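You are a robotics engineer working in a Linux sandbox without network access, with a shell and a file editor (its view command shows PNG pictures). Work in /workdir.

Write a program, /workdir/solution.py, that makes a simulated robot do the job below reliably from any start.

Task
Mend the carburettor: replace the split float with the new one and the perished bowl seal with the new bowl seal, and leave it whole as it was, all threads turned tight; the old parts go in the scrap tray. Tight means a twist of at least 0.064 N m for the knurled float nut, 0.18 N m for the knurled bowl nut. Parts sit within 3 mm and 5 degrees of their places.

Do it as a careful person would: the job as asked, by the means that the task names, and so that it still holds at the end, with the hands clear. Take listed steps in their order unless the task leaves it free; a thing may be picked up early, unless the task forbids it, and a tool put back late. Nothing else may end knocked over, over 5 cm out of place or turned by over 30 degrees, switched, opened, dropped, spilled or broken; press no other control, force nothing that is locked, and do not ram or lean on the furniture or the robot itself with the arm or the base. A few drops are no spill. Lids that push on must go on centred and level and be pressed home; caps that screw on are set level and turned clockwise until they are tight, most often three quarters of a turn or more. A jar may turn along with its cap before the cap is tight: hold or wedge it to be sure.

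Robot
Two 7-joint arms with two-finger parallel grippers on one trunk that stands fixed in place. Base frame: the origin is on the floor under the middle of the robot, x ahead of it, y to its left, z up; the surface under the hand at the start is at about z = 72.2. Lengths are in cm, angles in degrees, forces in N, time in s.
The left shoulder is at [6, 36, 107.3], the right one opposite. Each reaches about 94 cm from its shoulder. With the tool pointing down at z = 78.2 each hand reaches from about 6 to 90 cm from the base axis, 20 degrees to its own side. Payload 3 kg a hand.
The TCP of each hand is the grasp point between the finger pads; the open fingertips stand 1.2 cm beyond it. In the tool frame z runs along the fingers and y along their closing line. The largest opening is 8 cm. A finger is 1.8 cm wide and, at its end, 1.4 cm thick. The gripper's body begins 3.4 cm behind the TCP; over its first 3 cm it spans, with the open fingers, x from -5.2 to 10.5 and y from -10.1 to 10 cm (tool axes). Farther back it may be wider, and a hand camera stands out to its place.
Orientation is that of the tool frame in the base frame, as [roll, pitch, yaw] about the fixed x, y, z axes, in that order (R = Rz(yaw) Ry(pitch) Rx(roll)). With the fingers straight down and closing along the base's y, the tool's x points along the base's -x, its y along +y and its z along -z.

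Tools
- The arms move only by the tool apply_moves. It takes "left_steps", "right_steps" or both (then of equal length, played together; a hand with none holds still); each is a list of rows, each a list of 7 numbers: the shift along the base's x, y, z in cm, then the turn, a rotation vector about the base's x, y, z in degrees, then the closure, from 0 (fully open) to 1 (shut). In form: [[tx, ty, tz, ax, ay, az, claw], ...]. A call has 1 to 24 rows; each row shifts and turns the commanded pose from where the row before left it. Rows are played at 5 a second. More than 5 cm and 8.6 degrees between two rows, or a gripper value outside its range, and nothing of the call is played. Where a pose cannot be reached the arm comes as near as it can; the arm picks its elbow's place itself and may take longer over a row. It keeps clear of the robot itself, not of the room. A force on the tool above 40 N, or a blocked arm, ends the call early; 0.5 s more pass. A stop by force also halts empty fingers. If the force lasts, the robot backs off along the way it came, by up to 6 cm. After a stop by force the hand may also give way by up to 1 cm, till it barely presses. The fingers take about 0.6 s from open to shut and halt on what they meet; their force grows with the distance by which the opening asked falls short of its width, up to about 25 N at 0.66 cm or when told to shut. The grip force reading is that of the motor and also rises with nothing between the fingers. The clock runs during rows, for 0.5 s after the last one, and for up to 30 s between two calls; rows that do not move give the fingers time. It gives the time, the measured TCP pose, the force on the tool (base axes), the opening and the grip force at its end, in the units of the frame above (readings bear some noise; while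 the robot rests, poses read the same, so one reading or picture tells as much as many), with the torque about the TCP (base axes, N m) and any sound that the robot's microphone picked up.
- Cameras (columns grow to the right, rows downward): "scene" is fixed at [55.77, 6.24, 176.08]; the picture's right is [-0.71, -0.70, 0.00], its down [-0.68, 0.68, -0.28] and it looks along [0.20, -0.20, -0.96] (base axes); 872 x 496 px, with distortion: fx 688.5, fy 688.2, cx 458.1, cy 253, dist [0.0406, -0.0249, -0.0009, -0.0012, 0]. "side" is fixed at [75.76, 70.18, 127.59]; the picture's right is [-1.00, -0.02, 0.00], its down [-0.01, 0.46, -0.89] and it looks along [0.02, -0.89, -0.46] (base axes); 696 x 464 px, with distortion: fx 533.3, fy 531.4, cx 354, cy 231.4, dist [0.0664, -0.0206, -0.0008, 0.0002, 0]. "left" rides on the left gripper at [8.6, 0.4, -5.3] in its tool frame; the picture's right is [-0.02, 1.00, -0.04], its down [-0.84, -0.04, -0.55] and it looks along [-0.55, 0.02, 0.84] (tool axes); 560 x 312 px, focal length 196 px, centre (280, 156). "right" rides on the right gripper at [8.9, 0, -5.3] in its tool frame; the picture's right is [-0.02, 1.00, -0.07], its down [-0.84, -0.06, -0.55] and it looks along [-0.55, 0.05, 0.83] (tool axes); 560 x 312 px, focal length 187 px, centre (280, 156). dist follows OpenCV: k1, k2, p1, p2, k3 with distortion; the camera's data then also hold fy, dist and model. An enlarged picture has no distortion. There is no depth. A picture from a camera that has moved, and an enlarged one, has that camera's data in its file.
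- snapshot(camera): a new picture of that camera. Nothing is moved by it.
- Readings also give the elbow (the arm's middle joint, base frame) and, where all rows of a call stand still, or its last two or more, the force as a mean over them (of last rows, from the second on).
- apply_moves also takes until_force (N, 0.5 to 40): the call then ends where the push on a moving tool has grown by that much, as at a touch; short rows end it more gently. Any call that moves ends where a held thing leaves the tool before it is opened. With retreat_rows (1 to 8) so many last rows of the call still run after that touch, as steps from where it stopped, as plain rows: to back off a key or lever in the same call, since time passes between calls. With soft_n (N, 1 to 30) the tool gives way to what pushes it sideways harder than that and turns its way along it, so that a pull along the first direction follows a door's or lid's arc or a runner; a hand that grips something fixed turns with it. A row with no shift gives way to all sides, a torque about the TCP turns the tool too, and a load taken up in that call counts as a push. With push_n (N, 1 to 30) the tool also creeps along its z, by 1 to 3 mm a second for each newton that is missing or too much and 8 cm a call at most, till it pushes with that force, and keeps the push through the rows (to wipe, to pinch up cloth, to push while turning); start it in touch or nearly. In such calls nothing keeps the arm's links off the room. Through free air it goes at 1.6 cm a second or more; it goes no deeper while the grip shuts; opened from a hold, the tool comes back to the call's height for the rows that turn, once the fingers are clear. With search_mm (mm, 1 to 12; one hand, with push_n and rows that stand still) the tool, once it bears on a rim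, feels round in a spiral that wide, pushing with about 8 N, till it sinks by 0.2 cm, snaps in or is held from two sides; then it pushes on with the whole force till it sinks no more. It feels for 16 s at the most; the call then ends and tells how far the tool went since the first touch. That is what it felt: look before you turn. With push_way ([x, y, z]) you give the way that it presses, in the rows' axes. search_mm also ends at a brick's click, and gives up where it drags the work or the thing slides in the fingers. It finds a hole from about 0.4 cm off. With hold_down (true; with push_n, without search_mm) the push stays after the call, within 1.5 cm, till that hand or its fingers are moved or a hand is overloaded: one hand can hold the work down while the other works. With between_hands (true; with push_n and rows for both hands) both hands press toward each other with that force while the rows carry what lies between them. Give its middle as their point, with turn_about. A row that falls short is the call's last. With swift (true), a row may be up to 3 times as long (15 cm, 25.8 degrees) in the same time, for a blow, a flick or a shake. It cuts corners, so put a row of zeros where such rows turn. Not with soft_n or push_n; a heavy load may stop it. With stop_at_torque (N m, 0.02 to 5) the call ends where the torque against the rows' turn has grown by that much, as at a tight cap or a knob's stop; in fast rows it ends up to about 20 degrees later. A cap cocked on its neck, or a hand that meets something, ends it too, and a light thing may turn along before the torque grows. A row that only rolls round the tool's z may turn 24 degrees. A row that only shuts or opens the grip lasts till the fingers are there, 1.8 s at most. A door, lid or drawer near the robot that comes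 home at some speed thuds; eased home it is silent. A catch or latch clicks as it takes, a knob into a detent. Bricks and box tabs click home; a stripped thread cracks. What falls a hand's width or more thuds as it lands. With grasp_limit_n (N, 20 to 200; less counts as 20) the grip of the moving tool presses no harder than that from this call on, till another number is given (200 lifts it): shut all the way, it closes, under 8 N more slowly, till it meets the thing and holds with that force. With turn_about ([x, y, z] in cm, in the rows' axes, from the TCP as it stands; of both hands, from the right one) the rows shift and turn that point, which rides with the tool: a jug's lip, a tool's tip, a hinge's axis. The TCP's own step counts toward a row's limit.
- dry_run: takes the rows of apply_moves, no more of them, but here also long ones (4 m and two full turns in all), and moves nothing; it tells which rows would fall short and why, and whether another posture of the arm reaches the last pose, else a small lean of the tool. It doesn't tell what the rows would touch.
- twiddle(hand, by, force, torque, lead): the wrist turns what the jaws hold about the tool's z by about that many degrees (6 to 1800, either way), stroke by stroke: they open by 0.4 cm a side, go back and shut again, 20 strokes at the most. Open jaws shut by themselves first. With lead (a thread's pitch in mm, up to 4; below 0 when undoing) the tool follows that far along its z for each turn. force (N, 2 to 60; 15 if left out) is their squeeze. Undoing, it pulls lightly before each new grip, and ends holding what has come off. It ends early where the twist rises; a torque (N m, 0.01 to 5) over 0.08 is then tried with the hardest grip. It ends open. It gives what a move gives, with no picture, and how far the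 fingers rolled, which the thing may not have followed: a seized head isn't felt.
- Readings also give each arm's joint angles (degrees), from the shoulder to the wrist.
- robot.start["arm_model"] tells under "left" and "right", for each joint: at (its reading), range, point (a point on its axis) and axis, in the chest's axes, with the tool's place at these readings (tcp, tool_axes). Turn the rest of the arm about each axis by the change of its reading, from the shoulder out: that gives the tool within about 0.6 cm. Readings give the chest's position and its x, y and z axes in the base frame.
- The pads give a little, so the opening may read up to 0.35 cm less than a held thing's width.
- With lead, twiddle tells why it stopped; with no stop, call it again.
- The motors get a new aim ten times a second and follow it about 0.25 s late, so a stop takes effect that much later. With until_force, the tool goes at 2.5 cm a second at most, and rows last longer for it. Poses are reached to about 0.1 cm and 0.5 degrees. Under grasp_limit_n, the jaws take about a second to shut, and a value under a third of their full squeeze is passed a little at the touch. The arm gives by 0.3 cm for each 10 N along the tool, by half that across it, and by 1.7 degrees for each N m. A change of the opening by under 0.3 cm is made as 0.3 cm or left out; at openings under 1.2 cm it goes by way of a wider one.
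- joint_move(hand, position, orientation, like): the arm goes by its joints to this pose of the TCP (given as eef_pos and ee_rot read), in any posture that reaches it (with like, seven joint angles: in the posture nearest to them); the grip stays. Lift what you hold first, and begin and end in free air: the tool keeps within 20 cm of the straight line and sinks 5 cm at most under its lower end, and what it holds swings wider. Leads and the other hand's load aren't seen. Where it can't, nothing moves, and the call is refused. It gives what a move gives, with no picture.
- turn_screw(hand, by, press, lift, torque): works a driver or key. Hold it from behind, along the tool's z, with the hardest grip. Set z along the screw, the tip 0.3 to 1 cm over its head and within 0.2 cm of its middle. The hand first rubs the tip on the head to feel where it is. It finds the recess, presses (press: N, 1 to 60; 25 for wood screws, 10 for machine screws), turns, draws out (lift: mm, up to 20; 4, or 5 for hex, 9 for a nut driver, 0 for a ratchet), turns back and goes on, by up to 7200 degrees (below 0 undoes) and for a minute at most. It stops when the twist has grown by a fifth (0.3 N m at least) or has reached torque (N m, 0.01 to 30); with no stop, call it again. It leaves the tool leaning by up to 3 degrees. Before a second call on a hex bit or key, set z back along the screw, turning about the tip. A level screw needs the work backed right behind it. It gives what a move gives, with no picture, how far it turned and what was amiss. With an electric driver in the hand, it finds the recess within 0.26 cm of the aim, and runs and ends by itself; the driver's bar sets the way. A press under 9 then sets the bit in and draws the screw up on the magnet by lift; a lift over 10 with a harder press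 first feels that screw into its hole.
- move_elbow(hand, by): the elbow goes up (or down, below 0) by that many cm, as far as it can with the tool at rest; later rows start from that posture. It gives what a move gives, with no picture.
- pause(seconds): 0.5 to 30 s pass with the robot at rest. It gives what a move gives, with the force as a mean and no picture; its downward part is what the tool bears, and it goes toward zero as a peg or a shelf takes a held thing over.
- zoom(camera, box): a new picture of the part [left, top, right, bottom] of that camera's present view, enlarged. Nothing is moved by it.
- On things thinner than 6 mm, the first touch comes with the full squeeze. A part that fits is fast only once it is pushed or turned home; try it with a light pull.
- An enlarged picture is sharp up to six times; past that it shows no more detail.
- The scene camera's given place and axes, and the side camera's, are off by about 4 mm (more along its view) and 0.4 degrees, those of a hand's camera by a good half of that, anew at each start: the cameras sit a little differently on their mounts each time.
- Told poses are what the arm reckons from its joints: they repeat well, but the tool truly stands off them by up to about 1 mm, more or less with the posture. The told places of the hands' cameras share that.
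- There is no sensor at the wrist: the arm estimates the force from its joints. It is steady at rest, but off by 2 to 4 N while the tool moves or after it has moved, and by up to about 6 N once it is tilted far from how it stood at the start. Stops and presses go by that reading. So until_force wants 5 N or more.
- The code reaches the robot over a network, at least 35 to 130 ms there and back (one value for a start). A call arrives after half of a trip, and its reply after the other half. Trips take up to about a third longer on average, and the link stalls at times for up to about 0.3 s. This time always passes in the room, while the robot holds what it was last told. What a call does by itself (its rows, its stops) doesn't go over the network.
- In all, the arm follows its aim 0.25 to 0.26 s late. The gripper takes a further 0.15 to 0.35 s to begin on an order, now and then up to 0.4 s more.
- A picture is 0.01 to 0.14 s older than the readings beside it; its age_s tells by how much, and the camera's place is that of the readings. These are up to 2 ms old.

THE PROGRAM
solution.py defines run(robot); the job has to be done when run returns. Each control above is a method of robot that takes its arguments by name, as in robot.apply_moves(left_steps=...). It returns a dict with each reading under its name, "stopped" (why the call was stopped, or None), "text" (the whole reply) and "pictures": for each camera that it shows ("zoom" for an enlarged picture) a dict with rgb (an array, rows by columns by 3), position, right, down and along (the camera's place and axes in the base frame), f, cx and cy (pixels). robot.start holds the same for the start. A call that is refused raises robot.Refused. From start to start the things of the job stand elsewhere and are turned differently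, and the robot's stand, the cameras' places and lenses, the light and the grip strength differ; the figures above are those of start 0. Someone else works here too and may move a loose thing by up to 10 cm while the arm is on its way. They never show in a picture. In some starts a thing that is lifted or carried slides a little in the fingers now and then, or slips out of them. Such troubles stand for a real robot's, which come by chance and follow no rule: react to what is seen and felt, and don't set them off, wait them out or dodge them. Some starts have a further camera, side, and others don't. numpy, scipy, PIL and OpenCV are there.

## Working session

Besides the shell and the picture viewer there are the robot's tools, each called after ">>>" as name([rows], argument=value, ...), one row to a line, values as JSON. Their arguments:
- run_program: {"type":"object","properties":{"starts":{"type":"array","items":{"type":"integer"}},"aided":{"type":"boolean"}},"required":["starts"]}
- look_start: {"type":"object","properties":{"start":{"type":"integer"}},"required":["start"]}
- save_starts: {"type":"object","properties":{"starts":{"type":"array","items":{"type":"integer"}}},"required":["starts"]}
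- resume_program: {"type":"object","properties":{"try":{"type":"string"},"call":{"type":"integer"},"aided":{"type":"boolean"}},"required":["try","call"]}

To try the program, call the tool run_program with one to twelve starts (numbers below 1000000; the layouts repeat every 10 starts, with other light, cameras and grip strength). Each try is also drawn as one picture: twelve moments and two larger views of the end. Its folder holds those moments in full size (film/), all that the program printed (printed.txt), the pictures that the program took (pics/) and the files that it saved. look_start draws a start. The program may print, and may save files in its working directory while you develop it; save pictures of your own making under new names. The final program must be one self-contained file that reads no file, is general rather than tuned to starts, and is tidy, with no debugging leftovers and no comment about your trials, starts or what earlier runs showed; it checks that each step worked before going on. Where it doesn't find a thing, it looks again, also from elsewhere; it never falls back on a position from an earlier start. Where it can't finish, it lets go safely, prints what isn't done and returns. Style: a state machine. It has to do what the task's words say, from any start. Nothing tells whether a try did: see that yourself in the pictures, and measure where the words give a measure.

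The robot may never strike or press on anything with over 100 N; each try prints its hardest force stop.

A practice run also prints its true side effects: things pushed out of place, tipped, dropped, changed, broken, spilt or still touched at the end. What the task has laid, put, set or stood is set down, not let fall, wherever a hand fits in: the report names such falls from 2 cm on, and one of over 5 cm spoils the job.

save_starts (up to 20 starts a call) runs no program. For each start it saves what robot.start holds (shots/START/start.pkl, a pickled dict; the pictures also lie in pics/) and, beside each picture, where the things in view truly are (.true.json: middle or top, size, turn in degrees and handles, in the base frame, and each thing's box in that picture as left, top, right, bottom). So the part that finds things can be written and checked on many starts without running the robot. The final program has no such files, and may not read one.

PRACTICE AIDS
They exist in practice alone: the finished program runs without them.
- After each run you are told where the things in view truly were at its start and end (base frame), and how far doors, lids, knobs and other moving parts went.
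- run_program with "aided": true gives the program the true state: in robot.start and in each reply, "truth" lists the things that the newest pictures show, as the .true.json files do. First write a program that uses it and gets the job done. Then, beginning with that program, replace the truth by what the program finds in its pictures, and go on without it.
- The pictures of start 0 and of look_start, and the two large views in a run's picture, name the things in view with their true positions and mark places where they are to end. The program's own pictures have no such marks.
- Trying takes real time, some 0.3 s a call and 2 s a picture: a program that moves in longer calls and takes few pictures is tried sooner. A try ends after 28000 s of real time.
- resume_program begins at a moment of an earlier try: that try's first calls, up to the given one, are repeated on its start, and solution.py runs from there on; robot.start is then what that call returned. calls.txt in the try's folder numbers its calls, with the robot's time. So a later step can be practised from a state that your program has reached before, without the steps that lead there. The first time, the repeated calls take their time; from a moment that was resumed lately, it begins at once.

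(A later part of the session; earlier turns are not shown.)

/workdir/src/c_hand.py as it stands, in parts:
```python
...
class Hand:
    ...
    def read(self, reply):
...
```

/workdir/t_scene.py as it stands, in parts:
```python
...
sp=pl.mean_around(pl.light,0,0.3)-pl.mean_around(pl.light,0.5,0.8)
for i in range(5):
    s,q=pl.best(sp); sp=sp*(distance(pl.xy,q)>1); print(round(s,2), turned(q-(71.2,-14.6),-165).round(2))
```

```bash
cd /workdir && sed -n 310,600p src/d_job.py; cat src/e_main.py
```

```text
        self.room = plan, gap * (regions == plan.at(regions, self.axis))

    def measure(self):
        """Finds the axis from two opposite sides, then the heights of the nut and of the table by touch."""
        hand, nut = self.worker, self.bowl_nut
        sightings = []
        for twist in (180, 0):
            self.hover(hand, self.axis, (hand.yaw_for(self.axis, twist), 0, 0), opening=0)
            view = self.look_closer(hand.side, point(self.axis, self.table + 11), 6.5)
            plan, scores = match_carburettor(view, self.bowl, nut, self.axis, 4.5, 0.1, np.geomspace(0.8, 1.4, 17))
            score, xy = plan.best(scores)
            if score < 0.25:
                raise Trouble("the hand camera does not see the bowl nut")
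            sightings.append(xy)
        self.axis = np.mean(sightings, 0)
        hand.move(point(self.axis, self.table + self.height + TIP))
        top = self.touch_height(self.axis, self.table + 9)
        spot = self.free_spot(nut, hand)
        self.hover(hand, spot, self.stance(hand, nut, spot)[1])
        hand.move(point(spot, top - nut.top * min(SIZES) + TIP + 1), step=2)
        table = self.touch_height(spot, self.table - 3)
        self.rise(hand)
        if not 0.85 < (top - table) / nut.top < 1.25:
            raise Trouble("what was touched is not as high as the carburettor")
        self.table, self.height = table, top - table
        self.resize(self.height / nut.top)

    def touch_height(self, xy, lowest):
        if not self.worker.lower(xy, lowest + TIP):
            raise Trouble("nothing was there to touch")
        return self.worker.pos[2] - TIP

    def resize(self, factor):
        self.size *= factor
        for part in self.parts:
            part.resize(factor)

    def seat_height(self, part):
        """The height of the TCP that holds a fitted part."""
        return self.table + part.seat + self.hang(part)

    def straddle(self, part, yaw, beyond=0.0):
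        """Lowers the open fingers round a part that is on the carburettor."""
        hand, z = self.worker, self.seat_height(part)
        self.hover(hand, self.axis, (yaw, 0, 0), self.grip_width(part) + 1.6)
        hand.move(point(self.axis, self.table + self.height + TIP + 1.2), within=0.1)
        if hand.lower(self.axis, z, beyond, step=0.3) and hand.pos[2] > z + 0.35:
            raise Trouble(f"the fingers met something on their way to the {part.name}")

    def is_on_thread(self):
        """Pulls lightly at the held nut."""
        return self.worker.feel(self.worker.pos + 0.7 * UP, force=6.5, step=0.1)

    def unscrew(self, nut):
        """Undoes a nut stroke by stroke. The grips on it also tell exactly where the axis is."""
        hand = self.worker
        start = hand.stroke_yaws(self.axis)[0]
        lead = nut.pitch * hand.STROKE / 360
        opening = self.grip_width(nut) + 1.2
        self.straddle(nut, start + 180)
        if nut is self.bowl_nut:
            for yaw in (start + 180, start + 90):
                hand.swivel(point(self.axis, self.seat_height(nut)), yaw)
                self.centre_on_nut(nut, 1.0)
                hand.grip(opening)
        for stroke in range(24):
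            hand.swivel(point(self.axis, self.seat_height(nut) + min(stroke, 7) * lead), start)
            self.centre_on_nut(nut, 0.5)
            hand.roll(-hand.STROKE, lead)
            if not self.is_on_thread():
                self.hold(hand, nut)
                self.draw_off()
                return
            self.centre_on_nut(nut, 0.5)
            hand.grip(opening)
        raise Trouble(f"the {nut.name} does not come off")

    def centre_on_nut(self, nut, weight):
        """Shuts the fingers on a fast nut, which draws the hand onto the axis along their closing line."""
        hand = self.worker
        if abs((hand.grip() if hand.opening else hand.width) - self.grip_width(nut)) > 0.6:
            raise Trouble(f"the fingers shut to {hand.width} cm instead of on the {nut.name}")
        across = direction(hand.yaw + 90)
        self.axis = self.axis + weight * across * ((hand.pos[:2] - self.axis) @ across)

    def draw_off(self):
        """Lifts the held part clear of the stud."""
        hand = self.worker
        clear = point(hand.pos, self.table + STUD_TOP * self.size + self.hang(self.held) + 0.6)
        if hand.pos[2] < clear[2] and hand.feel(clear, force=30, step=0.4):
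            raise Trouble(f"the {self.held.name} is stuck")
        self.rise(hand)

    def lift(self, part):
        self.straddle(part, self.worker.yaw_for(self.axis, 0), beyond=0.6 * (part is self.washer))
        self.hold(self.worker, part)
        self.draw_off()

    def take_off(self, part):
        """Takes a part off the carburettor; one that is to go back on is set aside."""
        if part.place == "carburettor":
            (self.unscrew if part.pitch else self.lift)(part)
        if self.held is part and part is not self.old_float:
            self.put_aside()

    def beside_stud(self, tilt):
        """Angles that bring the fingers down to the seal, the palm beside the stud, the tips clear of the pipes."""
        hand = self.worker
        yaw = self.front - 50 * hand.sign
        return np.array([hand.yaw_for(self.axis, hand.twist_for(self.axis, yaw, 100)), tilt, 0])

    def pull_seal(self):
        """Lifts the perished seal off, gripped across.

        Clear of the stud it squashes and would sink out of the pads, so it is stood on edge on the spigot for that.
        """
        hand, seal = self.worker, self.old_seal
        if seal.place != "carburettor":
            return
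        flat = self.beside_stud(-40)
        middle = point(self.axis, self.table + seal.seat + seal.height / 2)
        tcp = middle - attitude(*flat).apply([-0.15, 0, -0.15])
        self.hover(hand, tcp, flat, 2 * seal.radius + 0.7)
        hand.move(tcp + 7 * UP, within=0.15)
        if hand.lower(tcp, tcp[2], step=0.3) and hand.pos[2] > tcp[2] + 0.5:
            raise Trouble("the fingers met something on their way to the perished seal")
        self.hold(hand, seal, 2 * seal.radius - 0.1)
        in_hand = hand.rot.inv().apply(middle - hand.pos) * (1, 0, 1)
        yaw = hand.yaw_for(self.axis, 70)

        def pose(aside, gap, tilt):
            spot = point(self.axis - aside * direction(yaw), self.table + SPIGOT_TOP * self.size + seal.radius + gap)
            return spot - attitude(yaw, tilt).apply(in_hand), (yaw, tilt, 0)

        if hand.feel(point(hand.pos, pose(0, 0.6, -40)[0][2]), force=30, step=0.3):
            raise Trouble("the perished seal is stuck")
        hand.move(*pose(0.25, 0.6, 28))
        rel(self)
        try:
            hand.move(*pose(1.15, 0.6, 44))
        except Trouble:
            pass
        rel(self)
        hand.grip(); rel(self)
        self.look_closer(hand.side, hand.pos, 4.5)
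        self.rise(hand); rel(self)
        if not 1 < hand.width < 2 * seal.radius:
            raise Trouble("the perished seal left the fingers")
        spot = self.free_spot(seal, hand, self.nearest_hand(self.tray[0]))
        self.hover(hand, spot, (hand.yaw_for(spot, 150), flat[1], 0))
        hand.move(point(spot, self.table + 5), step=2)
        hand.lower(spot, self.table + 1.6, 1.0)
        self.release("table", spot, 2 * seal.radius + 1.2)
        self.rise(hand)

    def scrap(self, part):
        """Sets an old part down in its half of the scrap tray."""
        hand = self.nearest_hand(self.tray[0])
        self.fetch(hand, part)
        for _ in range(3):
            middle = self.tray[0]
            spot, angles = self.tray_spot(hand, part)
            self.hover(hand, spot + self.grip_offset(part, angles[0]), angles)
            tray = match_tray(self.look(hand.side), middle, self.table, 25)
            if tray is None:
                self.park(hand)
                tray = match_tray(self.look("scene"), self.axis, self.table, 60)
            if tray is None:
                break
            self.tray = tray
            if distance(tray[0], middle) < 2.5:
                self.release("tray", self.set_down(*self.tray_spot(hand, part), self.table + 0.4))
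                self.rise(hand)
                return
        raise Trouble("the scrap tray was not found")

    def tray_spot(self, hand, part):
        middle, along, length, width = self.tray
        twist = min((hand.twist_for(middle, along + turn, 170) for turn in (90, 270)), key=lambda t: abs(t - 170))
        yaw = hand.yaw_for(middle, twist)
        spot = middle + direction(yaw) * max(width / 2 - part.radius - 2, 0)
        spot = spot + direction(yaw + 90) * length * (-0.22 if part.is_ring else 0.19)
        yaw = hand.yaw_for(middle, np.clip(twist, 140, 188))
        tilt = hand.tilt_for(point(spot + self.grip_offset(part, yaw), self.table + 2))
        if tilt is None:
            raise Trouble("the scrap tray is out of reach")
        return spot, (yaw, tilt, 0)

    def lay_seal(self):
        """Takes the new seal by its wall and lays it on the spigot, the hand leaning away from the stud."""
        hand, seal = self.worker, self.new_seal
        self.fetch(hand, seal)
        angles = (hand.yaw_for(self.axis, 90 * hand.sign), 0, -13)
        offset = -attitude(*angles).apply([0, -np.mean(seal.rims) + 0.06, TIP - seal.height / 2])
        tcp = point(self.axis, self.table + SPIGOT_TOP * self.size + 0.6) + offset
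        self.hover(hand, tcp, angles)
        hand.move(tcp + 6 * self.size * UP, within=0.1)
        hand.lower(tcp, tcp[2] + 1.2, step=0.4)
        hand.move(point(tcp, hand.pos[2]), within=0.06)
        hand.lower(tcp, tcp[2])
        if hand.pos[2] > tcp[2] + 1.0:
            raise Trouble("the new seal does not go over the stud")
        self.release("carburettor", opening=0.95)
        hand.move(point(tcp, hand.pos[2] + 5), step=0.6)
        self.rise(hand)

    def press_seal(self):
        """Presses the new seal home with a fingertip on either side of the spigot."""
        hand, seal = self.worker, self.new_seal
        angles = self.beside_stud(-35)
        tcp = point(self.axis, self.table + seal.top) - attitude(*angles).apply([-0.7, 0, TIP - 0.05])
        self.hover(hand, tcp, angles, 2 * seal.rims[1] + 0.25)
        self.look_closer(hand.side, point(self.axis, self.table + seal.top), 4.5)
        hand.move(tcp + 7 * UP, within=0.15)
        hand.lower(tcp, tcp[2] + 1.5, step=0.4)
        hand.move(point(tcp, hand.pos[2]), within=0.06)
        hand.feel(tcp - 1.6 * UP, force=29, step=0.12)
        pressed = hand.pos[2] - tcp[2]
        self.rise(hand)
        self.look_closer(hand.side, point(self.axis, self.table + seal.top), 4.5)
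        if abs(pressed) > 0.5:
            raise Trouble("the new seal is not home")

    def bring_over_stud(self, part, yaw):
        hand = self.worker
        self.fetch(hand, part, exactly=True)
        self.hover(hand, self.axis, (yaw, 0, 0))
        hand.move(point(self.axis, self.table + STUD_TOP * self.size + self.hang(part) + 1.5))
        entry = self.table + STUD_TOP * self.size + self.hang(part) + 0.3 - (part is self.bowl) * (part.height - 0.5)
        if hand.lower(self.axis, entry, step=0.3):
            raise Trouble(f"the {part.name} touched too early")
        hand.move(point(self.axis, entry), (yaw, 0, 0), within=0.05)

    def slip_on(self, part):
        """Lowers a part over the stud onto its seat."""
        hand, z = self.worker, self.seat_height(part)
        self.bring_over_stud(part, hand.yaw_for(self.axis, 0))
        if not hand.lower(self.axis, z, 0.8) or hand.pos[2] > z + 0.5:
            raise Trouble(f"the {part.name} does not go onto its seat")
        if part is self.bowl:
            hand.feel(point(self.axis, z - 1.5), force=12, step=0.12)
        self.release("carburettor")
        self.rise(hand)

    def start_nut(self, nut):
        """Sets a nut on its thread and turns it, lightly pressed, till it holds."""
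        hand = self.worker
        start = hand.stroke_yaws(self.axis)[1]
        z = self.seat_height(nut) + THREAD_TURNS * nut.pitch
        self.bring_over_stud(nut, start)
        if not hand.lower(self.axis, z, 0.9) or hand.pos[2] > z + 0.35:
            raise Trouble(f"the {nut.name} does not sit on its thread")
        hand.roll(hand.STROKE, push_n=5)
        if not self.is_on_thread():
            raise Trouble(f"the {nut.name} did not take its thread")
        self.release("carburettor")

    def screw_down(self, nut, least_torque):
        """Runs a started nut down and tightens it till the wrist feels more than the least torque."""
        hand, z = self.worker, self.seat_height(nut)
        start = hand.stroke_yaws(self.axis)[1]
        lead = nut.pitch * hand.STROKE / 360
        if distance(hand.pos, self.axis) > 0.5 or hand.pos[2] > z + 1.5:
            self.straddle(nut, start)
        else:
            for stroke in range(1, 7):
                hand.swivel(point(self.axis, z + THREAD_TURNS * nut.pitch - stroke * lead), start)
                self.centre_on_nut(nut, 0.0)
                hand.roll(hand.STROKE, -lead)
                hand.grip(self.grip_width(nut) + 1.2)
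        for by, spare in ((900, 0.03), (900, 0.02), (360, 0.01), (360, 0.003)):
            hand.swivel(point(self.axis, z + nut.pitch), start - 60)
            if hand.tighten(by, nut.pitch, least_torque + spare):
                hand.swivel(point(self.axis, z), hand.yaw)
                hand.tighten(60, nut.pitch, least_torque + 0.05)
                self.rise(hand)
                return
        raise Trouble(f"the {nut.name} did not come tight")


# ---------------------------------------------------------------- the state machine

def states(job):
    """The states in their order: what each does, and its step."""
    return [("find the things", job.survey),
            ("measure the carburettor", job.measure),
            ("take off the bowl nut", lambda: job.take_off(job.bowl_nut)),
            ("take off the fibre washer", lambda: job.take_off(job.washer)),
            ("take off the bowl", lambda: job.take_off(job.bowl)),
            ("take off the float nut", lambda: job.take_off(job.float_nut)),
            ("take off the split float", lambda: job.take_off(job.old_float)),
            ("scrap the split float", lambda: job.scrap(job.old_float)),
            ("take off the perished seal", job.pull_seal),
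            ("scrap the perished seal", lambda: job.scrap(job.old_seal)),
            ("lay on the new seal", job.lay_seal),
            ("press the new seal home", job.press_seal),
            ("fit the new float", lambda: job.slip_on(job.new_float)),
            ("start the float nut", lambda: job.start_nut(job.float_nut)),
            ("tighten the float nut", lambda: job.screw_down(job.float_nut, 0.064)),
            ("fit the bowl", lambda: job.slip_on(job.bowl)),
            ("fit the fibre washer", lambda: job.slip_on(job.washer)),
            ("start the bowl nut", lambda: job.start_nut(job.bowl_nut)),
            ("tighten the bowl nut", lambda: job.screw_down(job.bowl_nut, 0.18)),
            ("take the hands away", job.park_all)]


def run(robot):
    job = Repair(robot)
    for name, step in states(job):
        step()
```

```bash
cd /workdir && cat src/z_dev.py build.py x1.py x2.py st.sh lg.sh; ls; ls runs 2>/dev/null | tail -5
```

```text
# ================= development wrapper
import pickle, base64, time, traceback, json, inspect
_LOG = open('log.txt', 'w'); _SAMPLES = []
def log(*a):
    print(*a, file=_LOG); _LOG.flush()
def _r(v, n=2): return np.round(np.asarray(v, float), n).tolist()
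class Proxy:
    def __init__(s, robot, n=0):
        s._r = robot; s.start = robot.start; s.Refused = robot.Refused; s.n = n; s.T = {}; s.job = None
    def __getattr__(s, name):
        def call(**kw):
            rep = getattr(s._r, name)(**kw); s.n += 1
            who = [f.function for f in inspect.stack(0)[1:7] if f.function not in ('play', 'travel', 'call', '<lambda>', '<genexpr>', 'run', 'step', 'w')][:3]
            t = rep.get('truth'); ch = ''
            if t:
                for o in (t['things'] if isinstance(t, dict) else t):
                    v = (o.get('centre', o.get('top')), o.get('tilt'), o.get('yaw'))
                    if s.T.get(o['name']) != v: ch += f" [{o['name']} {v[0]} t{v[1]} y{v[2]}]"
                    s.T[o['name']] = v
            h = kw.get('hand') or ('left' if 'left_steps' in kw else 'right' if 'right_steps' in kw else None)
            opt = {k: (round(v, 3) if isinstance(v, float) else v) for k, v in kw.items() if not k.endswith('steps') and k != 'hand'}
            if h:
                skip = ('time_s', 'left_', 'right_', 'chest', 'right joints', 'left joints', 'stops so far')
                ex = ' | '.join(l for l in rep['text'].split('\n') if not l.startswith(skip)).replace('the force on the tool changed by as much as was asked', 'TOUCH')
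                rows = np.array(kw.get(h+'_steps', [[0]*7]))
                e = (Rotation.from_euler('xyz', rep[h+'_ee_rot'], degrees=True)*FINGERS_DOWN.inv()).as_euler('ZYX', degrees=True)*[1,-1,1]
                log(s.n, rep['time_s'], '<'.join(who), h[0].upper(), f"n{len(rows)} d{_r(rows[:,:3].sum(0))} o{8-8*rows[-1,6]:.1f}", opt or '', 'p', rep[h+'_eef_pos'], 'a', _r(e,1), 'F', rep[h+'_ft_force'], 'w', rep[h+'_width'], 'g', rep[h+'_gripper_force'], ex[:160], ch)
            else:
                log(s.n, name, '<'.join(who), opt, ch)
                for cam, p in rep.get('pictures', {}).items():
                    q = dict(p); q['rgb'] = cv2.imencode('.png', np.ascontiguousarray(p['rgb'][..., ::-1]))[1]
                    j = s.job
                    pickle.dump(dict(n=s.n, cam=kw.get('camera'), kind=name, who=who, pic=q, truth=dict(s.T), table=j.table, size=j.size, axis=j.axis, state=_STATE[0], part=_STATE[1]), _PICS); _PICS.flush()
            return rep
        return call
_STATE = ['', '']; _PICS = open('views.pkl', 'wb')
def _dump(job):
    d = {k: v for k, v in job.__dict__.items() if k not in ('robot', 'hands', 'parts', 'worker', 'held', 'holder', 'room') and not isinstance(v, Part)}
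    d['_parts'] = [dict(p.__dict__) for p in job.parts]
    d['_hands'] = [{k: v for k, v in h.__dict__.items() if k != 'robot'} for h in job.hands]
    d['_ix'] = [None if x is None else L.index(x) for x, L in ((job.worker, job.hands), (job.holder, job.hands), (job.held, job.parts))]
    d['_room'] = None if job.room is None else (job.room[0].xy[0, 0], job.room[0].step, job.room[1].astype(np.float16))
    return d
def _load(job, d):
    for p, v in zip(job.parts, d.pop('_parts')): p.__dict__.update(v)
    for p, v in zip(job.hands, d.pop('_hands')): p.__dict__.update(v)
    a, b, c = d.pop('_ix')
    job.worker = None if a is None else job.hands[a]; job.holder = None if b is None else job.hands[b]; job.held = None if c is None else job.parts[c]
    room = d.pop('_room')
    if room:
        pl = Plan.__new__(Plan); pl.step = room[1]; t = np.arange(len(room[2]))*room[1]
        pl.xy = np.stack(np.meshgrid(room[0][0]+t, room[0][1]+t), -1); job.room = pl, room[2].astype(float)
    job.__dict__.update(d)
_states, _run, _spot, _best = states, run, Bench.spot_part, Plan.best
def spot_part(self, hand, part, *a, **k):
    _STATE[1] = part.name
    r = _spot(self, hand, part, *a, **k); log('   SPOT', part.name, r, None if part.at is None else _r(part.at), 'err', _r(hand.sight_error)); _STATE[1] = ''
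    return r
Bench.spot_part = spot_part
def best(self, scores):
    r = _best(self, scores); log('      best', round(r[0], 2), _r(r[1])); return r
Plan.best = best
def states(job):
    job.robot.job = job
    S = _states(job); snaps = {}
    skip = [None]
    if RESUME:
        import zlib
        skip[0], d = pickle.loads(zlib.decompress(base64.b64decode(RESUME[1]))); _load(job, d)
    def wrap(name, f):
        def step():
            if skip[0] and skip[0] != name: return
            if skip[0] and 'before' in globals(): before(job)
            skip[0] = None
            if STOP and name == STOP: raise SystemExit
            _STATE[0] = name; log('=====', name, 'call', job.robot.n, 'axis', None if job.axis is None else _r(job.axis), 'table', round(job.table, 2), 'size', round(job.size, 3), 'front', job.front, 'real', round(time.time()-_T0))
            snaps[job.robot.n] = (name, pickle.loads(pickle.dumps(_dump(job)))); pickle.dump(snaps, open('snaps.pkl', 'wb'))
            try: return f()
            except Trouble as e:
                log('!!!!! TROUBLE', name, e); print('T', job.robot.n, name, ':', e); raise
        return step
    return [(s[0], wrap(s[0], s[1]), *s[2:]) for s in S]
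_T0 = time.time()
def run(robot):
    p = Proxy(robot, RESUME[0] if RESUME else 0)
    if RESUME: p.start = robot.pause(seconds=0.5); p.n += 1
    try: _run(p)
    except SystemExit: pass
    except Trouble: pass
    except Exception: log(traceback.format_exc()); print(traceback.format_exc()[-600:])
    print('real', round(time.time()-_T0))
def rel(job, name='perished bowl seal'):
    if name not in job.robot.T: return
    h = job.worker; c, t, y = job.robot.T[name]
    log('      REL', _r(h.rot.inv().apply(np.array(c) - h.pos)), 'tilt', t, 'w', h.width, 'dz', round(c[2]-h.pos[2], 2))
import sys, pickle, base64, zlib, glob, argparse
ap = argparse.ArgumentParser(); ap.add_argument('--final', action='store_true'); ap.add_argument('--resume', nargs=2); ap.add_argument('--stop'); ap.add_argument('--extra')
a = ap.parse_args()
s = ''.join(open(f).read() for f in sorted(glob.glob('src/[a-y]_*.py')))
if not a.final:
    R = None
    if a.resume:
        snaps = pickle.load(open(glob.glob(f'runs/{a.resume[0]}*/snaps.pkl')[0], 'rb'))
        n = int(a.resume[1]) if a.resume[1].isdigit() else [k for k, v in snaps.items() if v[0] == a.resume[1]][0]
        print('resume at call', n, snaps[n][0])
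        R = (n, base64.b64encode(zlib.compress(pickle.dumps(snaps[n]))))
    s += f'\nRESUME = {R!r}\nSTOP = {a.stop!r}\n' + open('src/z_dev.py').read()
    if a.extra: s += open(a.extra).read()
open('solution.py', 'w').write(s); compile(s, 'solution.py', 'exec')

def rel(job, name='perished bowl seal'):
    h = job.worker; c, t, y = job.robot.T[name]
    log('      REL', _r(h.rot.inv().apply(np.array(c) - h.pos)), 'tilt', t, 'w', h.width)
def before(job):
    self = job
    hand, seal = self.worker, self.old_seal
    angles = self.beside_stud(-33)
    g = np.array([0, 0, -0.6])
    ring = point(self.axis, self.table + seal.seat + seal.height / 2)
    tcp = ring - attitude(*angles).apply(g)
    self.hover(hand, tcp, angles, 2 * seal.radius + 0.8)
    hand.move(tcp + 7 * UP)
    hand.lower(tcp, tcp[2], step=0.4)
    hand.grip(); rel(job)
    u = point(direction(angles[0]), 0)
    ring = point(self.axis, self.table + STUD_TOP * self.size - 1.0)
    hand.move(ring - attitude(*angles).apply(g), step=0.4); rel(job)
    angles[1] = 27
    hand.travel(ring - attitude(*angles).apply(g), angles, until_force=8); rel(job)
    self.look_closer(hand.side, hand.pos, 4.5)
    try: hand.play([[*(3*UP - 1.5*u), 0, 0, 0]])
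    except Trouble: pass
    rel(job)
    for _ in range(3):
        r = self.robot.pause(seconds=0.5); hand.read(r); log('   ', r['time_s'], r['right_gripper_force']); rel(job)
    self.look_closer(hand.side, hand.pos, 4.5)
    raise SystemExit

_st0 = _states
def _states(job):
    S = _st0(job)[:7]
    def aside():
        job.put_aside(); job.new_seal = job.old_seal
    S.append(('aside', aside))
    def guard(f):
        def g():
            for _ in range(3):
                try: return f()
                except Trouble as e:
                    log('!!!!! caught', e); print('c', job.robot.n, e)
                    h = job.worker
                    job.held = job.holder = None
                    h.grip(7); job.rise(h); job.look(h.side); job.look('scene')
                    c, t, _ = job.robot.T['perished bowl seal']
                    if c[2] < job.table + 0.5:
                        job.old_seal.place, job.old_seal.at = 'table', np.array(c[:2])
                        if f == job.pull_seal: return
                    elif t > 12: raise SystemExit
                    else: job.old_seal.place = 'carburettor'; return
        return g
    for i in range(8):
        S += [(f'pull {i}', guard(job.pull_seal)), (f'lay {i}', guard(job.lay_seal)), (f'press {i}', guard(job.press_seal))]
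    return S
#!/bin/bash
# usage: st.sh run "state" [width]
awk -v s="===== $2" 'index($0,"=====")==1{on=(index($0,s)==1)} on' runs/$1/log.txt | grep -v "^      best" | sed -e 's/; the commanded pose[^[]*//' -e 's/stopped in row \([0-9]*\) ([a-z]* hand): /r\1 /' -e "s/'until_force'/uf/" -e 's/, /,/g' | cut -c1-${3:-260}
#!/bin/bash
# usage: lg.sh run [from [to [width]]]
awk -v a=${2:-0} -v b=${3:-99999} '$1+0>0{n=$1+0} n>=a && n<=b' runs/$1/log.txt | grep -v "^      best" | sed -e 's/; the commanded pose[^[]*//' -e 's/stopped in row \([0-9]*\) ([a-z]* hand): /r\1 /' -e "s/'until_force'/uf/" -e 's/, /,/g' -e 's/perished bowl seal/OS/' -e 's/new bowl seal/NS/' -e 's/knurled //' | cut -c1-${4:-230}
an1.py
build.py
e1.py
e10.py
e11.py
e12.py
e13.py
e14.py
e15.py
e16.py
e17.py
e18.py
e19.py
e2.py
e3.py
e4.py
e5.py
e6.py
e7.py
e8.py
e9.py
lg.sh
lib.py
mont.py
pics
rect.py
runs
shots
solution.py
src
st.sh
start0
t_scene.py
v
x1.py
x2.py
036_start6
036_start7
036_start8
036_start9
037_start1
```

```bash
cd /workdir && python3 - <<'E'
s=open('x2.py').read()
s=s.replace("                    h = job.worker\n","                    h = job.worker\n                    if 'not found' in str(e): raise SystemExit\n").replace("range(8)","range(5)")
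open('x2.py','w').write(s)
E
python3 build.py --extra x2.py; ./lg.sh 037_start1 216 260 250 | head -50
```

```text
218 406.6 move<park<hover L n24 d[-36.16,19.65,13.9] o4.8  p [45.93,38.81,102.67] a [-19.5,-1.0,0.3] F [0.0,0.3,1.2] w 4.86 g 0.1   [NS [79.2,-23.8,71.6] t0 y-63.0] [new float [70.2,-28.8,72.2] t0 y-82.0] [float bowl [66.6,-43.4,73.5] t0 y-127.0] [fi
219 408.0 move<park<hover L n4 d[-6.03,3.28,2.32] o4.8  p [39.94,42.08,104.91] a [10.2,0.5,0.2] F [-0.3,0.9,0.5] w 4.86 g 0.0  
220 413.7 move<hover<pull_seal R n22 d[34.7,38.37,-16.29] o6.2  p [74.73,-3.75,88.76] a [124.0,-40.1,-0.2] F [-2.0,1.5,0.2] w 6.15 g 0.0   [leaflet [100.5,-18.2,84.2] t0 y-84.0] [scrap tray [84.8,21.8,72.5] t0 y-111.0]
221 414.9 move<pull_seal R n2 d[-0.01,0.06,-3.71] o6.2  p [74.79,-3.68,85.02] a [124.0,-40.2,-0.2] F [-1.7,1.9,0.3] w 6.15 g 0.1  
222 420.3 feel<lower<pull_seal R n24 d[-0.04,0.03,-6.99] o6.2 {uf: 5.0} p [74.76,-3.72,78.13] a [124.0,-40.1,-0.2] F [-2.0,2.2,0.7] w 6.15 g 0.1  
223 422.3 grip<hold<pull_seal R n1 d[0.0,0.0,0.0] o0.0  p [74.76,-3.73,78.14] a [124.0,-40.1,-0.2] F [-2.6,1.2,3.4] w 5.4 g 37.4   [OS [74.6,-3.4,78.0] t0 y-96.0]
224 426.4 feel<pull_seal R n14 d[0.01,-0.03,4.16] o0.0 {uf: 30} p [74.7,-3.67,82.26] a [124.0,-40.1,-0.2] F [-2.0,1.7,-0.4] w 5.37 g 37.7   [OS [74.5,-3.4,82.2] t0 y-96.0]
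225 429.6 move<pull_seal R n13 d[-0.09,-0.18,-0.34] o0.0  p [74.67,-3.78,81.91] a [95.5,28.1,0.3] F [-1.0,1.0,-0.9] w 5.37 g 37.7   [OS [74.7,-3.6,82.2] t68 y-151.0]
      REL [-0.29,-0.05,-0.17] tilt 68 w 5.37 dz 0.29
226 431.3 move<pull_seal R n3 d[0.06,-0.87,-0.03] o0.0  p [74.66,-4.61,81.86] a [95.3,44.1,-0.2] F [0.0,0.6,0.1] w 2.43 g 17.5   [OS [74.6,-4.4,81.5] t84 y-169.0]
      REL [0.1,0.04,0.41] tilt 84 w 2.43 dz -0.36
227 432.6 grip<pull_seal R n1 d[0.0,0.0,0.0] o0.0  p [74.65,-4.62,81.85] a [95.3,44.1,-0.1] F [0.1,0.8,0.0] w 2.4 g 37.6  
      REL [0.08,0.03,0.41] tilt 84 w 2.4 dz -0.35
228 snapshot look<look_closer<pull_seal {'camera': 'right'} 
229 zoom look_closer<pull_seal<<module> {'camera': 'right','box': [114,145,412,312]} 
230 434.1 move<rise<pull_seal R n3 d[-0.02,0.02,7.12] o0.0  p [74.59,-4.66,88.92] a [95.3,44.1,-0.1] F [-0.7,0.6,-0.6] w 2.4 g 37.6   [OS [74.6,-4.5,88.6] t84 y-168.0]
      REL [0.11,-0.02,0.34] tilt 84 w 2.4 dz -0.32
231 439.0 move<hover<pull_seal R n21 d[-13.97,-7.86,0.03] o0.0  p [60.52,-12.42,88.91] a [173.3,-39.7,0.0] F [-0.9,1.0,-0.8] w 2.4 g 37.5   [OS [60.8,-12.4,88.7] t0 y-52.0]
232 440.9 move<pull_seal R n7 d[0.06,-0.04,-12.48] o0.0  p [60.62,-12.41,76.45] a [173.5,-40.2,0.3] F [-0.5,1.7,0.2] w 2.4 g 38.0   [OS [60.9,-12.4,76.2] t1 y-52.0]
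233 446.3 feel<lower<pull_seal R n24 d[0.01,-0.04,-3.52] o0.0 {uf: 5.0} p [60.61,-12.4,72.96] a [173.4,-40.2,0.2] F [-0.5,2.5,3.2] w 2.4 g 37.6   [OS [60.9,-12.4,72.7] t1 y-52.0]
234 447.6 feel<lower<pull_seal R n6 d[0.0,-0.01,-0.88] o0.0 {uf: 5.0} p [60.59,-12.4,72.96] a [173.5,-40.2,0.3] F [0.3,2.0,0.9] w 2.4 g 38.2 r3 TOUCH
235 449.0 grip<release<pull_seal R n1 d[0.0,0.0,0.0] o6.7  p [60.59,-12.43,72.97] a [173.5,-40.2,0.3] F [0.1,2.2,0.8] w 6.72 g 0.1   [OS [60.9,-12.4,71.6] t0 y-53.0]
236 450.9 move<rise<pull_seal R n7 d[0.0,-0.02,15.8] o6.7  p [60.58,-12.41,88.7] a [173.5,-40.1,0.3] F [0.1,0.4,0.4] w 6.72 g 0.0  
```

>>> run_program(starts=[0,1,2,3,4,5,6,7,8,9], aided=true)

```text
start 0: the program ran to its end; ended at 356 s after 200 calls; force stops 0; side effects: none; picture: runs/038_start0/film.png
truly, at the start (base frame, cm): new bowl seal middle [72.4, -37.3, 72.4], turned -91.0 degrees; new float middle [78.5, -31.0, 73.0], turned -96.0 degrees; float bowl middle [71.2, -14.6, 80.7], turned -105.0 degrees; knurled bowl nut middle [71.2, -14.6, 83.9], turned 50.0 degrees; perished bowl seal middle [71.2, -14.6, 78.6], turned -105.0 degrees; carb scrap top [88.2, 11.3, 72.6], turned -113.0 degrees
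truly, at the end (base frame, cm): new bowl seal middle [72.4, -37.3, 72.4], turned -91.0 degrees; new float middle [78.5, -31.0, 73.0], turned -96.0 degrees; float bowl middle [59.2, -45.2, 74.1], turned -133.0 degrees; fibre washer middle [71.4, 2.9, 72.4], turned -81.0 degrees; knurled float nut middle [77.7, -47.7, 72.7], turned 103.0 degrees; knurled bowl nut middle [63.8, -30.2, 73.0], turned -81.0 degrees; split float middle [72.2, -24.9, 73.0], turned -178.0 degrees; perished bowl seal middle [71.2, -14.6, 78.6], turned -105.0 degrees; carb scrap top [88.2, 11.3, 72.6], turned -113.0 degrees; leaflet middle [104.8, -11.9, 85.1], turned -111.0 degrees
T 200 aside : the part left the fingers
real 490

start 1: the program ran to its end; ended at 778 s after 417 calls; force stops 0; side effects: none; picture: runs/038_start1/film.png
truly, at the start (base frame, cm): new bowl seal middle [79.2, -23.8, 71.6], turned -63.0 degrees; new float middle [70.2, -28.8, 72.2], turned -82.0 degrees; float bowl middle [74.6, -3.4, 80.2], turned -95.0 degrees; knurled bowl nut middle [74.6, -3.4, 83.5], turned -95.0 degrees; perished bowl seal middle [74.6, -3.4, 78.0], turned -95.0 degrees; carb scrap top [84.7, 21.8, 71.8], turned -111.0 degrees; scrap tray middle [84.7, 21.8, 72.5], turned -111.0 degrees; leaflet middle [100.5, -18.2, 84.2], turned -84.0 degrees
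truly, at the end (base frame, cm): new bowl seal middle [79.2, -23.8, 71.6], turned -63.0 degrees; new float middle [70.2, -28.8, 72.2], turned -82.0 degrees; float bowl middle [66.7, -43.5, 73.5], turned -128.0 degrees; fibre washer middle [78.6, -34.5, 71.6], turned -119.0 degrees; knurled float nut middle [64.2, 10.5, 71.9], turned 160.0 degrees; knurled bowl nut middle [66.6, -19.0, 72.2], turned -152.0 degrees; split float middle [60.7, -26.1, 72.2], turned -111.0 degrees; perished bowl seal middle [74.6, -3.4, 78.0], turned -75.0 degrees; carb scrap top [84.7, 21.8, 71.8], turned -111.0 degrees; leaflet middle [100.5, -18.2, 84.2], turned -84.0 degrees; scrap tray middle [84.7, 21.8, 72.5], turned -111.0 degrees
real 1154

start 2: the program ran to its end; ended at 733 s after 395 calls; force stops 0; side effects: none; picture: runs/038_start2/film.png
truly, at the start (base frame, cm): new bowl seal middle [72.9, -16.9, 72.5], turned -98.0 degrees; new float middle [75.3, 0.1, 73.1], turned -109.0 degrees; float bowl middle [73.9, 9.5, 81.3], turned -87.0 degrees; fibre washer middle [73.9, 9.5, 83.5], turned -87.0 degrees; knurled bowl nut middle [73.9, 9.5, 84.7], turned -17.0 degrees; perished bowl seal middle [73.9, 9.5, 79.0], turned -87.0 degrees; carb scrap top [81.5, 40.5, 72.8], turned -74.0 degrees
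truly, at the end (base frame, cm): new bowl seal middle [72.9, -16.9, 72.5], turned -98.0 degrees; new float middle [75.3, 0.1, 73.1], turned -109.0 degrees; float bowl middle [65.2, 41.3, 74.4], turned -61.0 degrees; fibre washer middle [65.7, -6.2, 72.5], turned -102.0 degrees; knurled float nut middle [61.3, 21.8, 72.8], turned -21.0 degrees; knurled bowl nut middle [69.7, 26.8, 73.1], turned 41.0 degrees; split float middle [73.6, 54.3, 73.1], turned -51.0 degrees; perished bowl seal middle [74.0, 9.4, 79.0], turned 143.0 degrees; carb scrap top [81.5, 40.5, 72.8], turned -74.0 degrees; leaflet middle [106.2, 9.8, 86.7], turned -99.0 degrees; scrap tray middle [81.5, 40.5, 73.5], turned -74.0 degrees
real 1046

start 3: the program ran to its end; ended at 700 s after 381 calls; force stops 0; side effects: none; picture: runs/038_start3/film.png
truly, at the start (base frame, cm): new bowl seal middle [68.9, -19.8, 73.1], turned -70.0 degrees; new float middle [67.4, -6.0, 73.7], turned -85.0 degrees; float bowl middle [72.3, 8.7, 82.4], turned -88.0 degrees; fibre washer middle [72.3, 8.7, 84.8], turned -88.0 degrees; knurled bowl nut middle [72.3, 8.7, 85.9], turned 173.0 degrees; perished bowl seal middle [72.3, 8.7, 80.0], turned -88.0 degrees; carb scrap top [79.0, 36.0, 73.2], turned -102.0 degrees
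truly, at the end (base frame, cm): new bowl seal middle [68.9, -19.8, 73.1], turned -70.0 degrees; new float middle [67.4, -6.0, 73.7], turned -85.0 degrees; float bowl middle [78.4, 59.0, 75.0], turned -48.0 degrees; fibre washer middle [66.9, 49.0, 73.1], turned -54.0 degrees; knurled bowl nut middle [63.9, 25.1, 73.7], turned 14.0 degrees; split float middle [60.0, 43.5, 73.7], turned -58.0 degrees; perished bowl seal middle [72.3, 9.2, 83.7], turned 164.0 degrees; carb scrap top [79.0, 36.0, 73.2], turned -102.0 degrees; scrap tray middle [79.0, 36.0, 73.9], turned -102.0 degrees; leaflet middle [103.7, 13.0, 85.4], turned -74.0 degrees
c 377 the part left the fingers
real 920

start 4: the program ran to its end; ended at 431 s after 239 calls; force stops 0; side effects: none; picture: runs/038_start4/film.png
truly, at the start (base frame, cm): new bowl seal middle [73.2, -4.2, 72.9], turned -104.0 degrees; new float middle [78.4, 13.4, 73.5], turned -132.0 degrees; float bowl middle [72.4, 20.6, 81.8], turned -79.0 degrees; knurled bowl nut middle [72.4, 20.6, 85.1], turned 38.0 degrees; perished bowl seal middle [72.4, 20.6, 79.5], turned -79.0 degrees; carb scrap top [75.2, 51.0, 73.1], turned -67.0 degrees; scrap tray middle [75.2, 51.0, 73.7], turned -67.0 degrees
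truly, at the end (base frame, cm): new bowl seal middle [73.2, -4.2, 72.9], turned -104.0 degrees; new float middle [78.4, 13.4, 73.5], turned -132.0 degrees; float bowl middle [61.8, 62.2, 74.8], turned -41.0 degrees; fibre washer middle [60.7, 45.1, 72.9], turned -57.0 degrees; knurled float nut middle [65.9, 4.1, 73.2], turned 24.0 degrees; knurled bowl nut middle [65.4, 37.1, 73.5], turned 171.0 degrees; split float middle [58.3, 31.6, 73.5], turned -70.0 degrees; perished bowl seal middle [73.5, 20.2, 79.6], turned 48.0 degrees; carb scrap top [75.2, 51.0, 73.1], turned -67.0 degrees; leaflet middle [100.1, 18.8, 85.8], turned -79.0 degrees; scrap tray middle [75.2, 51.0, 73.7], turned -67.0 degrees
c 236 the part left the fingers
real 569

start 5: the program ran to its end; ended at 707 s after 385 calls; force stops 1, the hardest at 60 N; side effects: none; picture: runs/038_start5/film.png
truly, at the start (base frame, cm): new bowl seal middle [77.1, -29.1, 72.7], turned -109.0 degrees; new float middle [64.2, -29.9, 73.3], turned -91.0 degrees; float bowl middle [74.0, -7.5, 81.5], turned -99.0 degrees; fibre washer middle [74.0, -7.5, 83.8], turned -99.0 degrees; knurled bowl nut middle [74.0, -7.5, 84.8], turned -99.0 degrees; perished bowl seal middle [74.0, -7.5, 79.3], turned -99.0 degrees; carb scrap top [88.2, 16.1, 72.9], turned -88.0 degrees; scrap tray middle [88.2, 16.1, 73.7], turned -88.0 degrees
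truly, at the end (base frame, cm): new bowl seal middle [77.1, -29.1, 72.7], turned -109.0 degrees; new float middle [64.2, -29.9, 73.3], turned -91.0 degrees; float bowl middle [65.9, 8.2, 74.6], turned -85.0 degrees; fibre washer middle [79.4, -39.9, 72.7], turned -122.0 degrees; knurled float nut middle [61.4, -19.9, 73.0], turned -141.0 degrees; knurled bowl nut middle [70.4, -37.8, 73.3], turned 118.0 degrees; split float middle [64.8, -45.3, 73.3], turned -130.0 degrees; perished bowl seal middle [74.9, -7.1, 79.4], turned -83.0 degrees; carb scrap top [88.2, 16.1, 72.9], turned -88.0 degrees; leaflet middle [104.0, -11.5, 86.0], turned -107.0 degrees; scrap tray middle [88.2, 16.1, 73.7], turned -88.0 degrees
c 381 the part left the fingers
real 974

start 6: the program ran to its end; ended at 444 s after 241 calls; force stops 0; side effects: none; picture: runs/038_start6/film.png
truly, at the start (base frame, cm): new bowl seal middle [70.4, -26.7, 73.0], turned -88.0 degrees; new float middle [78.1, -20.3, 73.6], turned -144.0 degrees; float bowl middle [74.8, -0.8, 82.1], turned -95.0 degrees; fibre washer middle [74.8, -0.8, 84.4], turned -95.0 degrees; knurled bowl nut middle [74.8, -0.8, 85.6], turned 88.0 degrees; perished bowl seal middle [74.8, -0.8, 79.7], turned -95.0 degrees; carb scrap top [85.9, 28.4, 73.1], turned -92.0 degrees
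truly, at the end (base frame, cm): new bowl seal middle [70.4, -26.7, 73.0], turned -88.0 degrees; new float middle [78.1, -20.3, 73.6], turned -144.0 degrees; float bowl middle [66.2, -43.9, 74.9], turned -130.0 degrees; fibre washer middle [78.7, -35.5, 73.0], turned -97.0 degrees; knurled float nut middle [81.3, -44.0, 73.3], turned -49.0 degrees; knurled bowl nut middle [66.7, -16.9, 73.6], turned 32.0 degrees; split float middle [60.7, -24.4, 73.6], turned -111.0 degrees; perished bowl seal middle [75.5, -0.4, 80.1], turned 19.0 degrees; carb scrap top [85.9, 28.4, 73.1], turned -92.0 degrees; leaflet middle [103.0, -9.6, 86.1], turned -98.0 degrees; scrap tray middle [85.9, 28.4, 73.8], turned -92.0 degrees
c 238 the part left the fingers
real 620

start 7: the program ran to its end; ended at 127 s after 73 calls; force stops 0; side effects: none; picture: runs/038_start7/film.png
truly, at the start (base frame, cm): new bowl seal middle [73.5, -24.8, 73.2], turned -85.0 degrees; new float middle [65.0, -23.9, 73.8], turned -87.0 degrees; float bowl middle [72.6, -8.5, 82.5], turned -99.0 degrees; fibre washer middle [72.6, -8.5, 85.0], turned -99.0 degrees; knurled bowl nut middle [72.6, -8.5, 86.1], turned 164.0 degrees; perished bowl seal middle [72.6, -8.5, 80.1], turned -99.0 degrees; carb scrap top [87.3, 18.7, 73.3], turned -83.0 degrees
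truly, at the end (base frame, cm): new bowl seal middle [73.6, -24.9, 73.2], turned -86.0 degrees; new float middle [65.0, -23.9, 73.8], turned -87.0 degrees; float bowl middle [72.6, -8.5, 82.5], turned -99.0 degrees; fibre washer middle [72.6, -8.5, 85.0], turned -99.0 degrees; knurled bowl nut middle [64.3, -15.5, 74.5], turned 100.0 degrees; perished bowl seal middle [72.6, -8.5, 80.1], turned -99.0 degrees; carb scrap top [87.3, 18.7, 73.3], turned -83.0 degrees; leaflet middle [96.6, -19.2, 85.2], turned -113.0 degrees
T 73 take off the bowl nut : the part left the fingers
real 197

start 8: the program ran to its end; ended at 800 s after 432 calls; force stops 0; side effects: none; picture: runs/038_start8/film.png
truly, at the start (base frame, cm): new bowl seal middle [68.2, -29.1, 71.7], turned -69.0 degrees; new float middle [84.3, -12.5, 72.3], turned -110.0 degrees; float bowl middle [73.8, 0.5, 80.6], turned -95.0 degrees; knurled bowl nut middle [73.8, 0.5, 83.9], turned -95.0 degrees; perished bowl seal middle [73.8, 0.5, 78.3], turned -95.0 degrees; carb scrap top [84.0, 27.1, 71.9], turned -103.0 degrees
truly, at the end (base frame, cm): new bowl seal middle [68.2, -29.1, 71.7], turned -69.0 degrees; new float middle [84.3, -12.5, 72.3], turned -110.0 degrees; float bowl middle [78.3, -41.4, 73.6], turned -127.0 degrees; fibre washer middle [77.3, -24.0, 71.7], turned -113.0 degrees; knurled float nut middle [62.3, -12.9, 72.0], turned -22.0 degrees; knurled bowl nut middle [70.8, -16.9, 72.3], turned 135.0 degrees; split float middle [60.8, -21.9, 72.3], turned -109.0 degrees; perished bowl seal middle [73.9, 0.5, 78.3], turned -90.0 degrees; carb scrap top [84.0, 27.1, 71.9], turned -103.0 degrees; leaflet middle [104.4, -9.4, 85.5], turned -90.0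 degrees; scrap tray middle [84.0, 27.1, 72.6], turned -103.0 degrees
c 357 the fingers shut to 0.0 cm instead of on the perished bowl seal
real 1088

start 9: the program ran to its end; ended at 769 s after 394 calls; force stops 0; side effects: none; picture: runs/038_start9/film.png
truly, at the start (base frame, cm): new bowl seal middle [80.2, -4.8, 71.2], turned -112.0 degrees; new float middle [70.8, -2.6, 71.8], turned -96.0 degrees; float bowl middle [73.7, 13.8, 80.0], turned -84.0 degrees; fibre washer middle [73.7, 13.8, 82.3], turned -84.0 degrees; knurled bowl nut middle [73.7, 13.8, 83.4], turned -76.0 degrees; perished bowl seal middle [73.7, 13.8, 77.7], turned -84.0 degrees; carb scrap top [81.5, 43.9, 71.4], turned -90.0 degrees
truly, at the end (base frame, cm): new bowl seal middle [80.2, -4.8, 71.2], turned -112.0 degrees; new float middle [70.8, -2.6, 71.8], turned -96.0 degrees; float bowl middle [66.3, 53.9, 73.1], turned -49.0 degrees; fibre washer middle [64.4, 38.8, 71.2], turned -63.0 degrees; knurled float nut middle [59.9, 24.8, 71.5], turned 72.0 degrees; knurled bowl nut middle [67.5, 30.3, 71.8], turned 129.0 degrees; split float middle [63.9, -10.7, 71.8], turned -105.0 degrees; perished bowl seal middle [73.8, 13.7, 77.7], turned 150.0 degrees; carb scrap top [81.5, 43.9, 71.4], turned -90.0 degrees; leaflet middle [104.4, 12.4, 83.3], turned -70.0 degrees; scrap tray middle [81.5, 43.9, 72.1], turned -90.0 degrees
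real 1001
```

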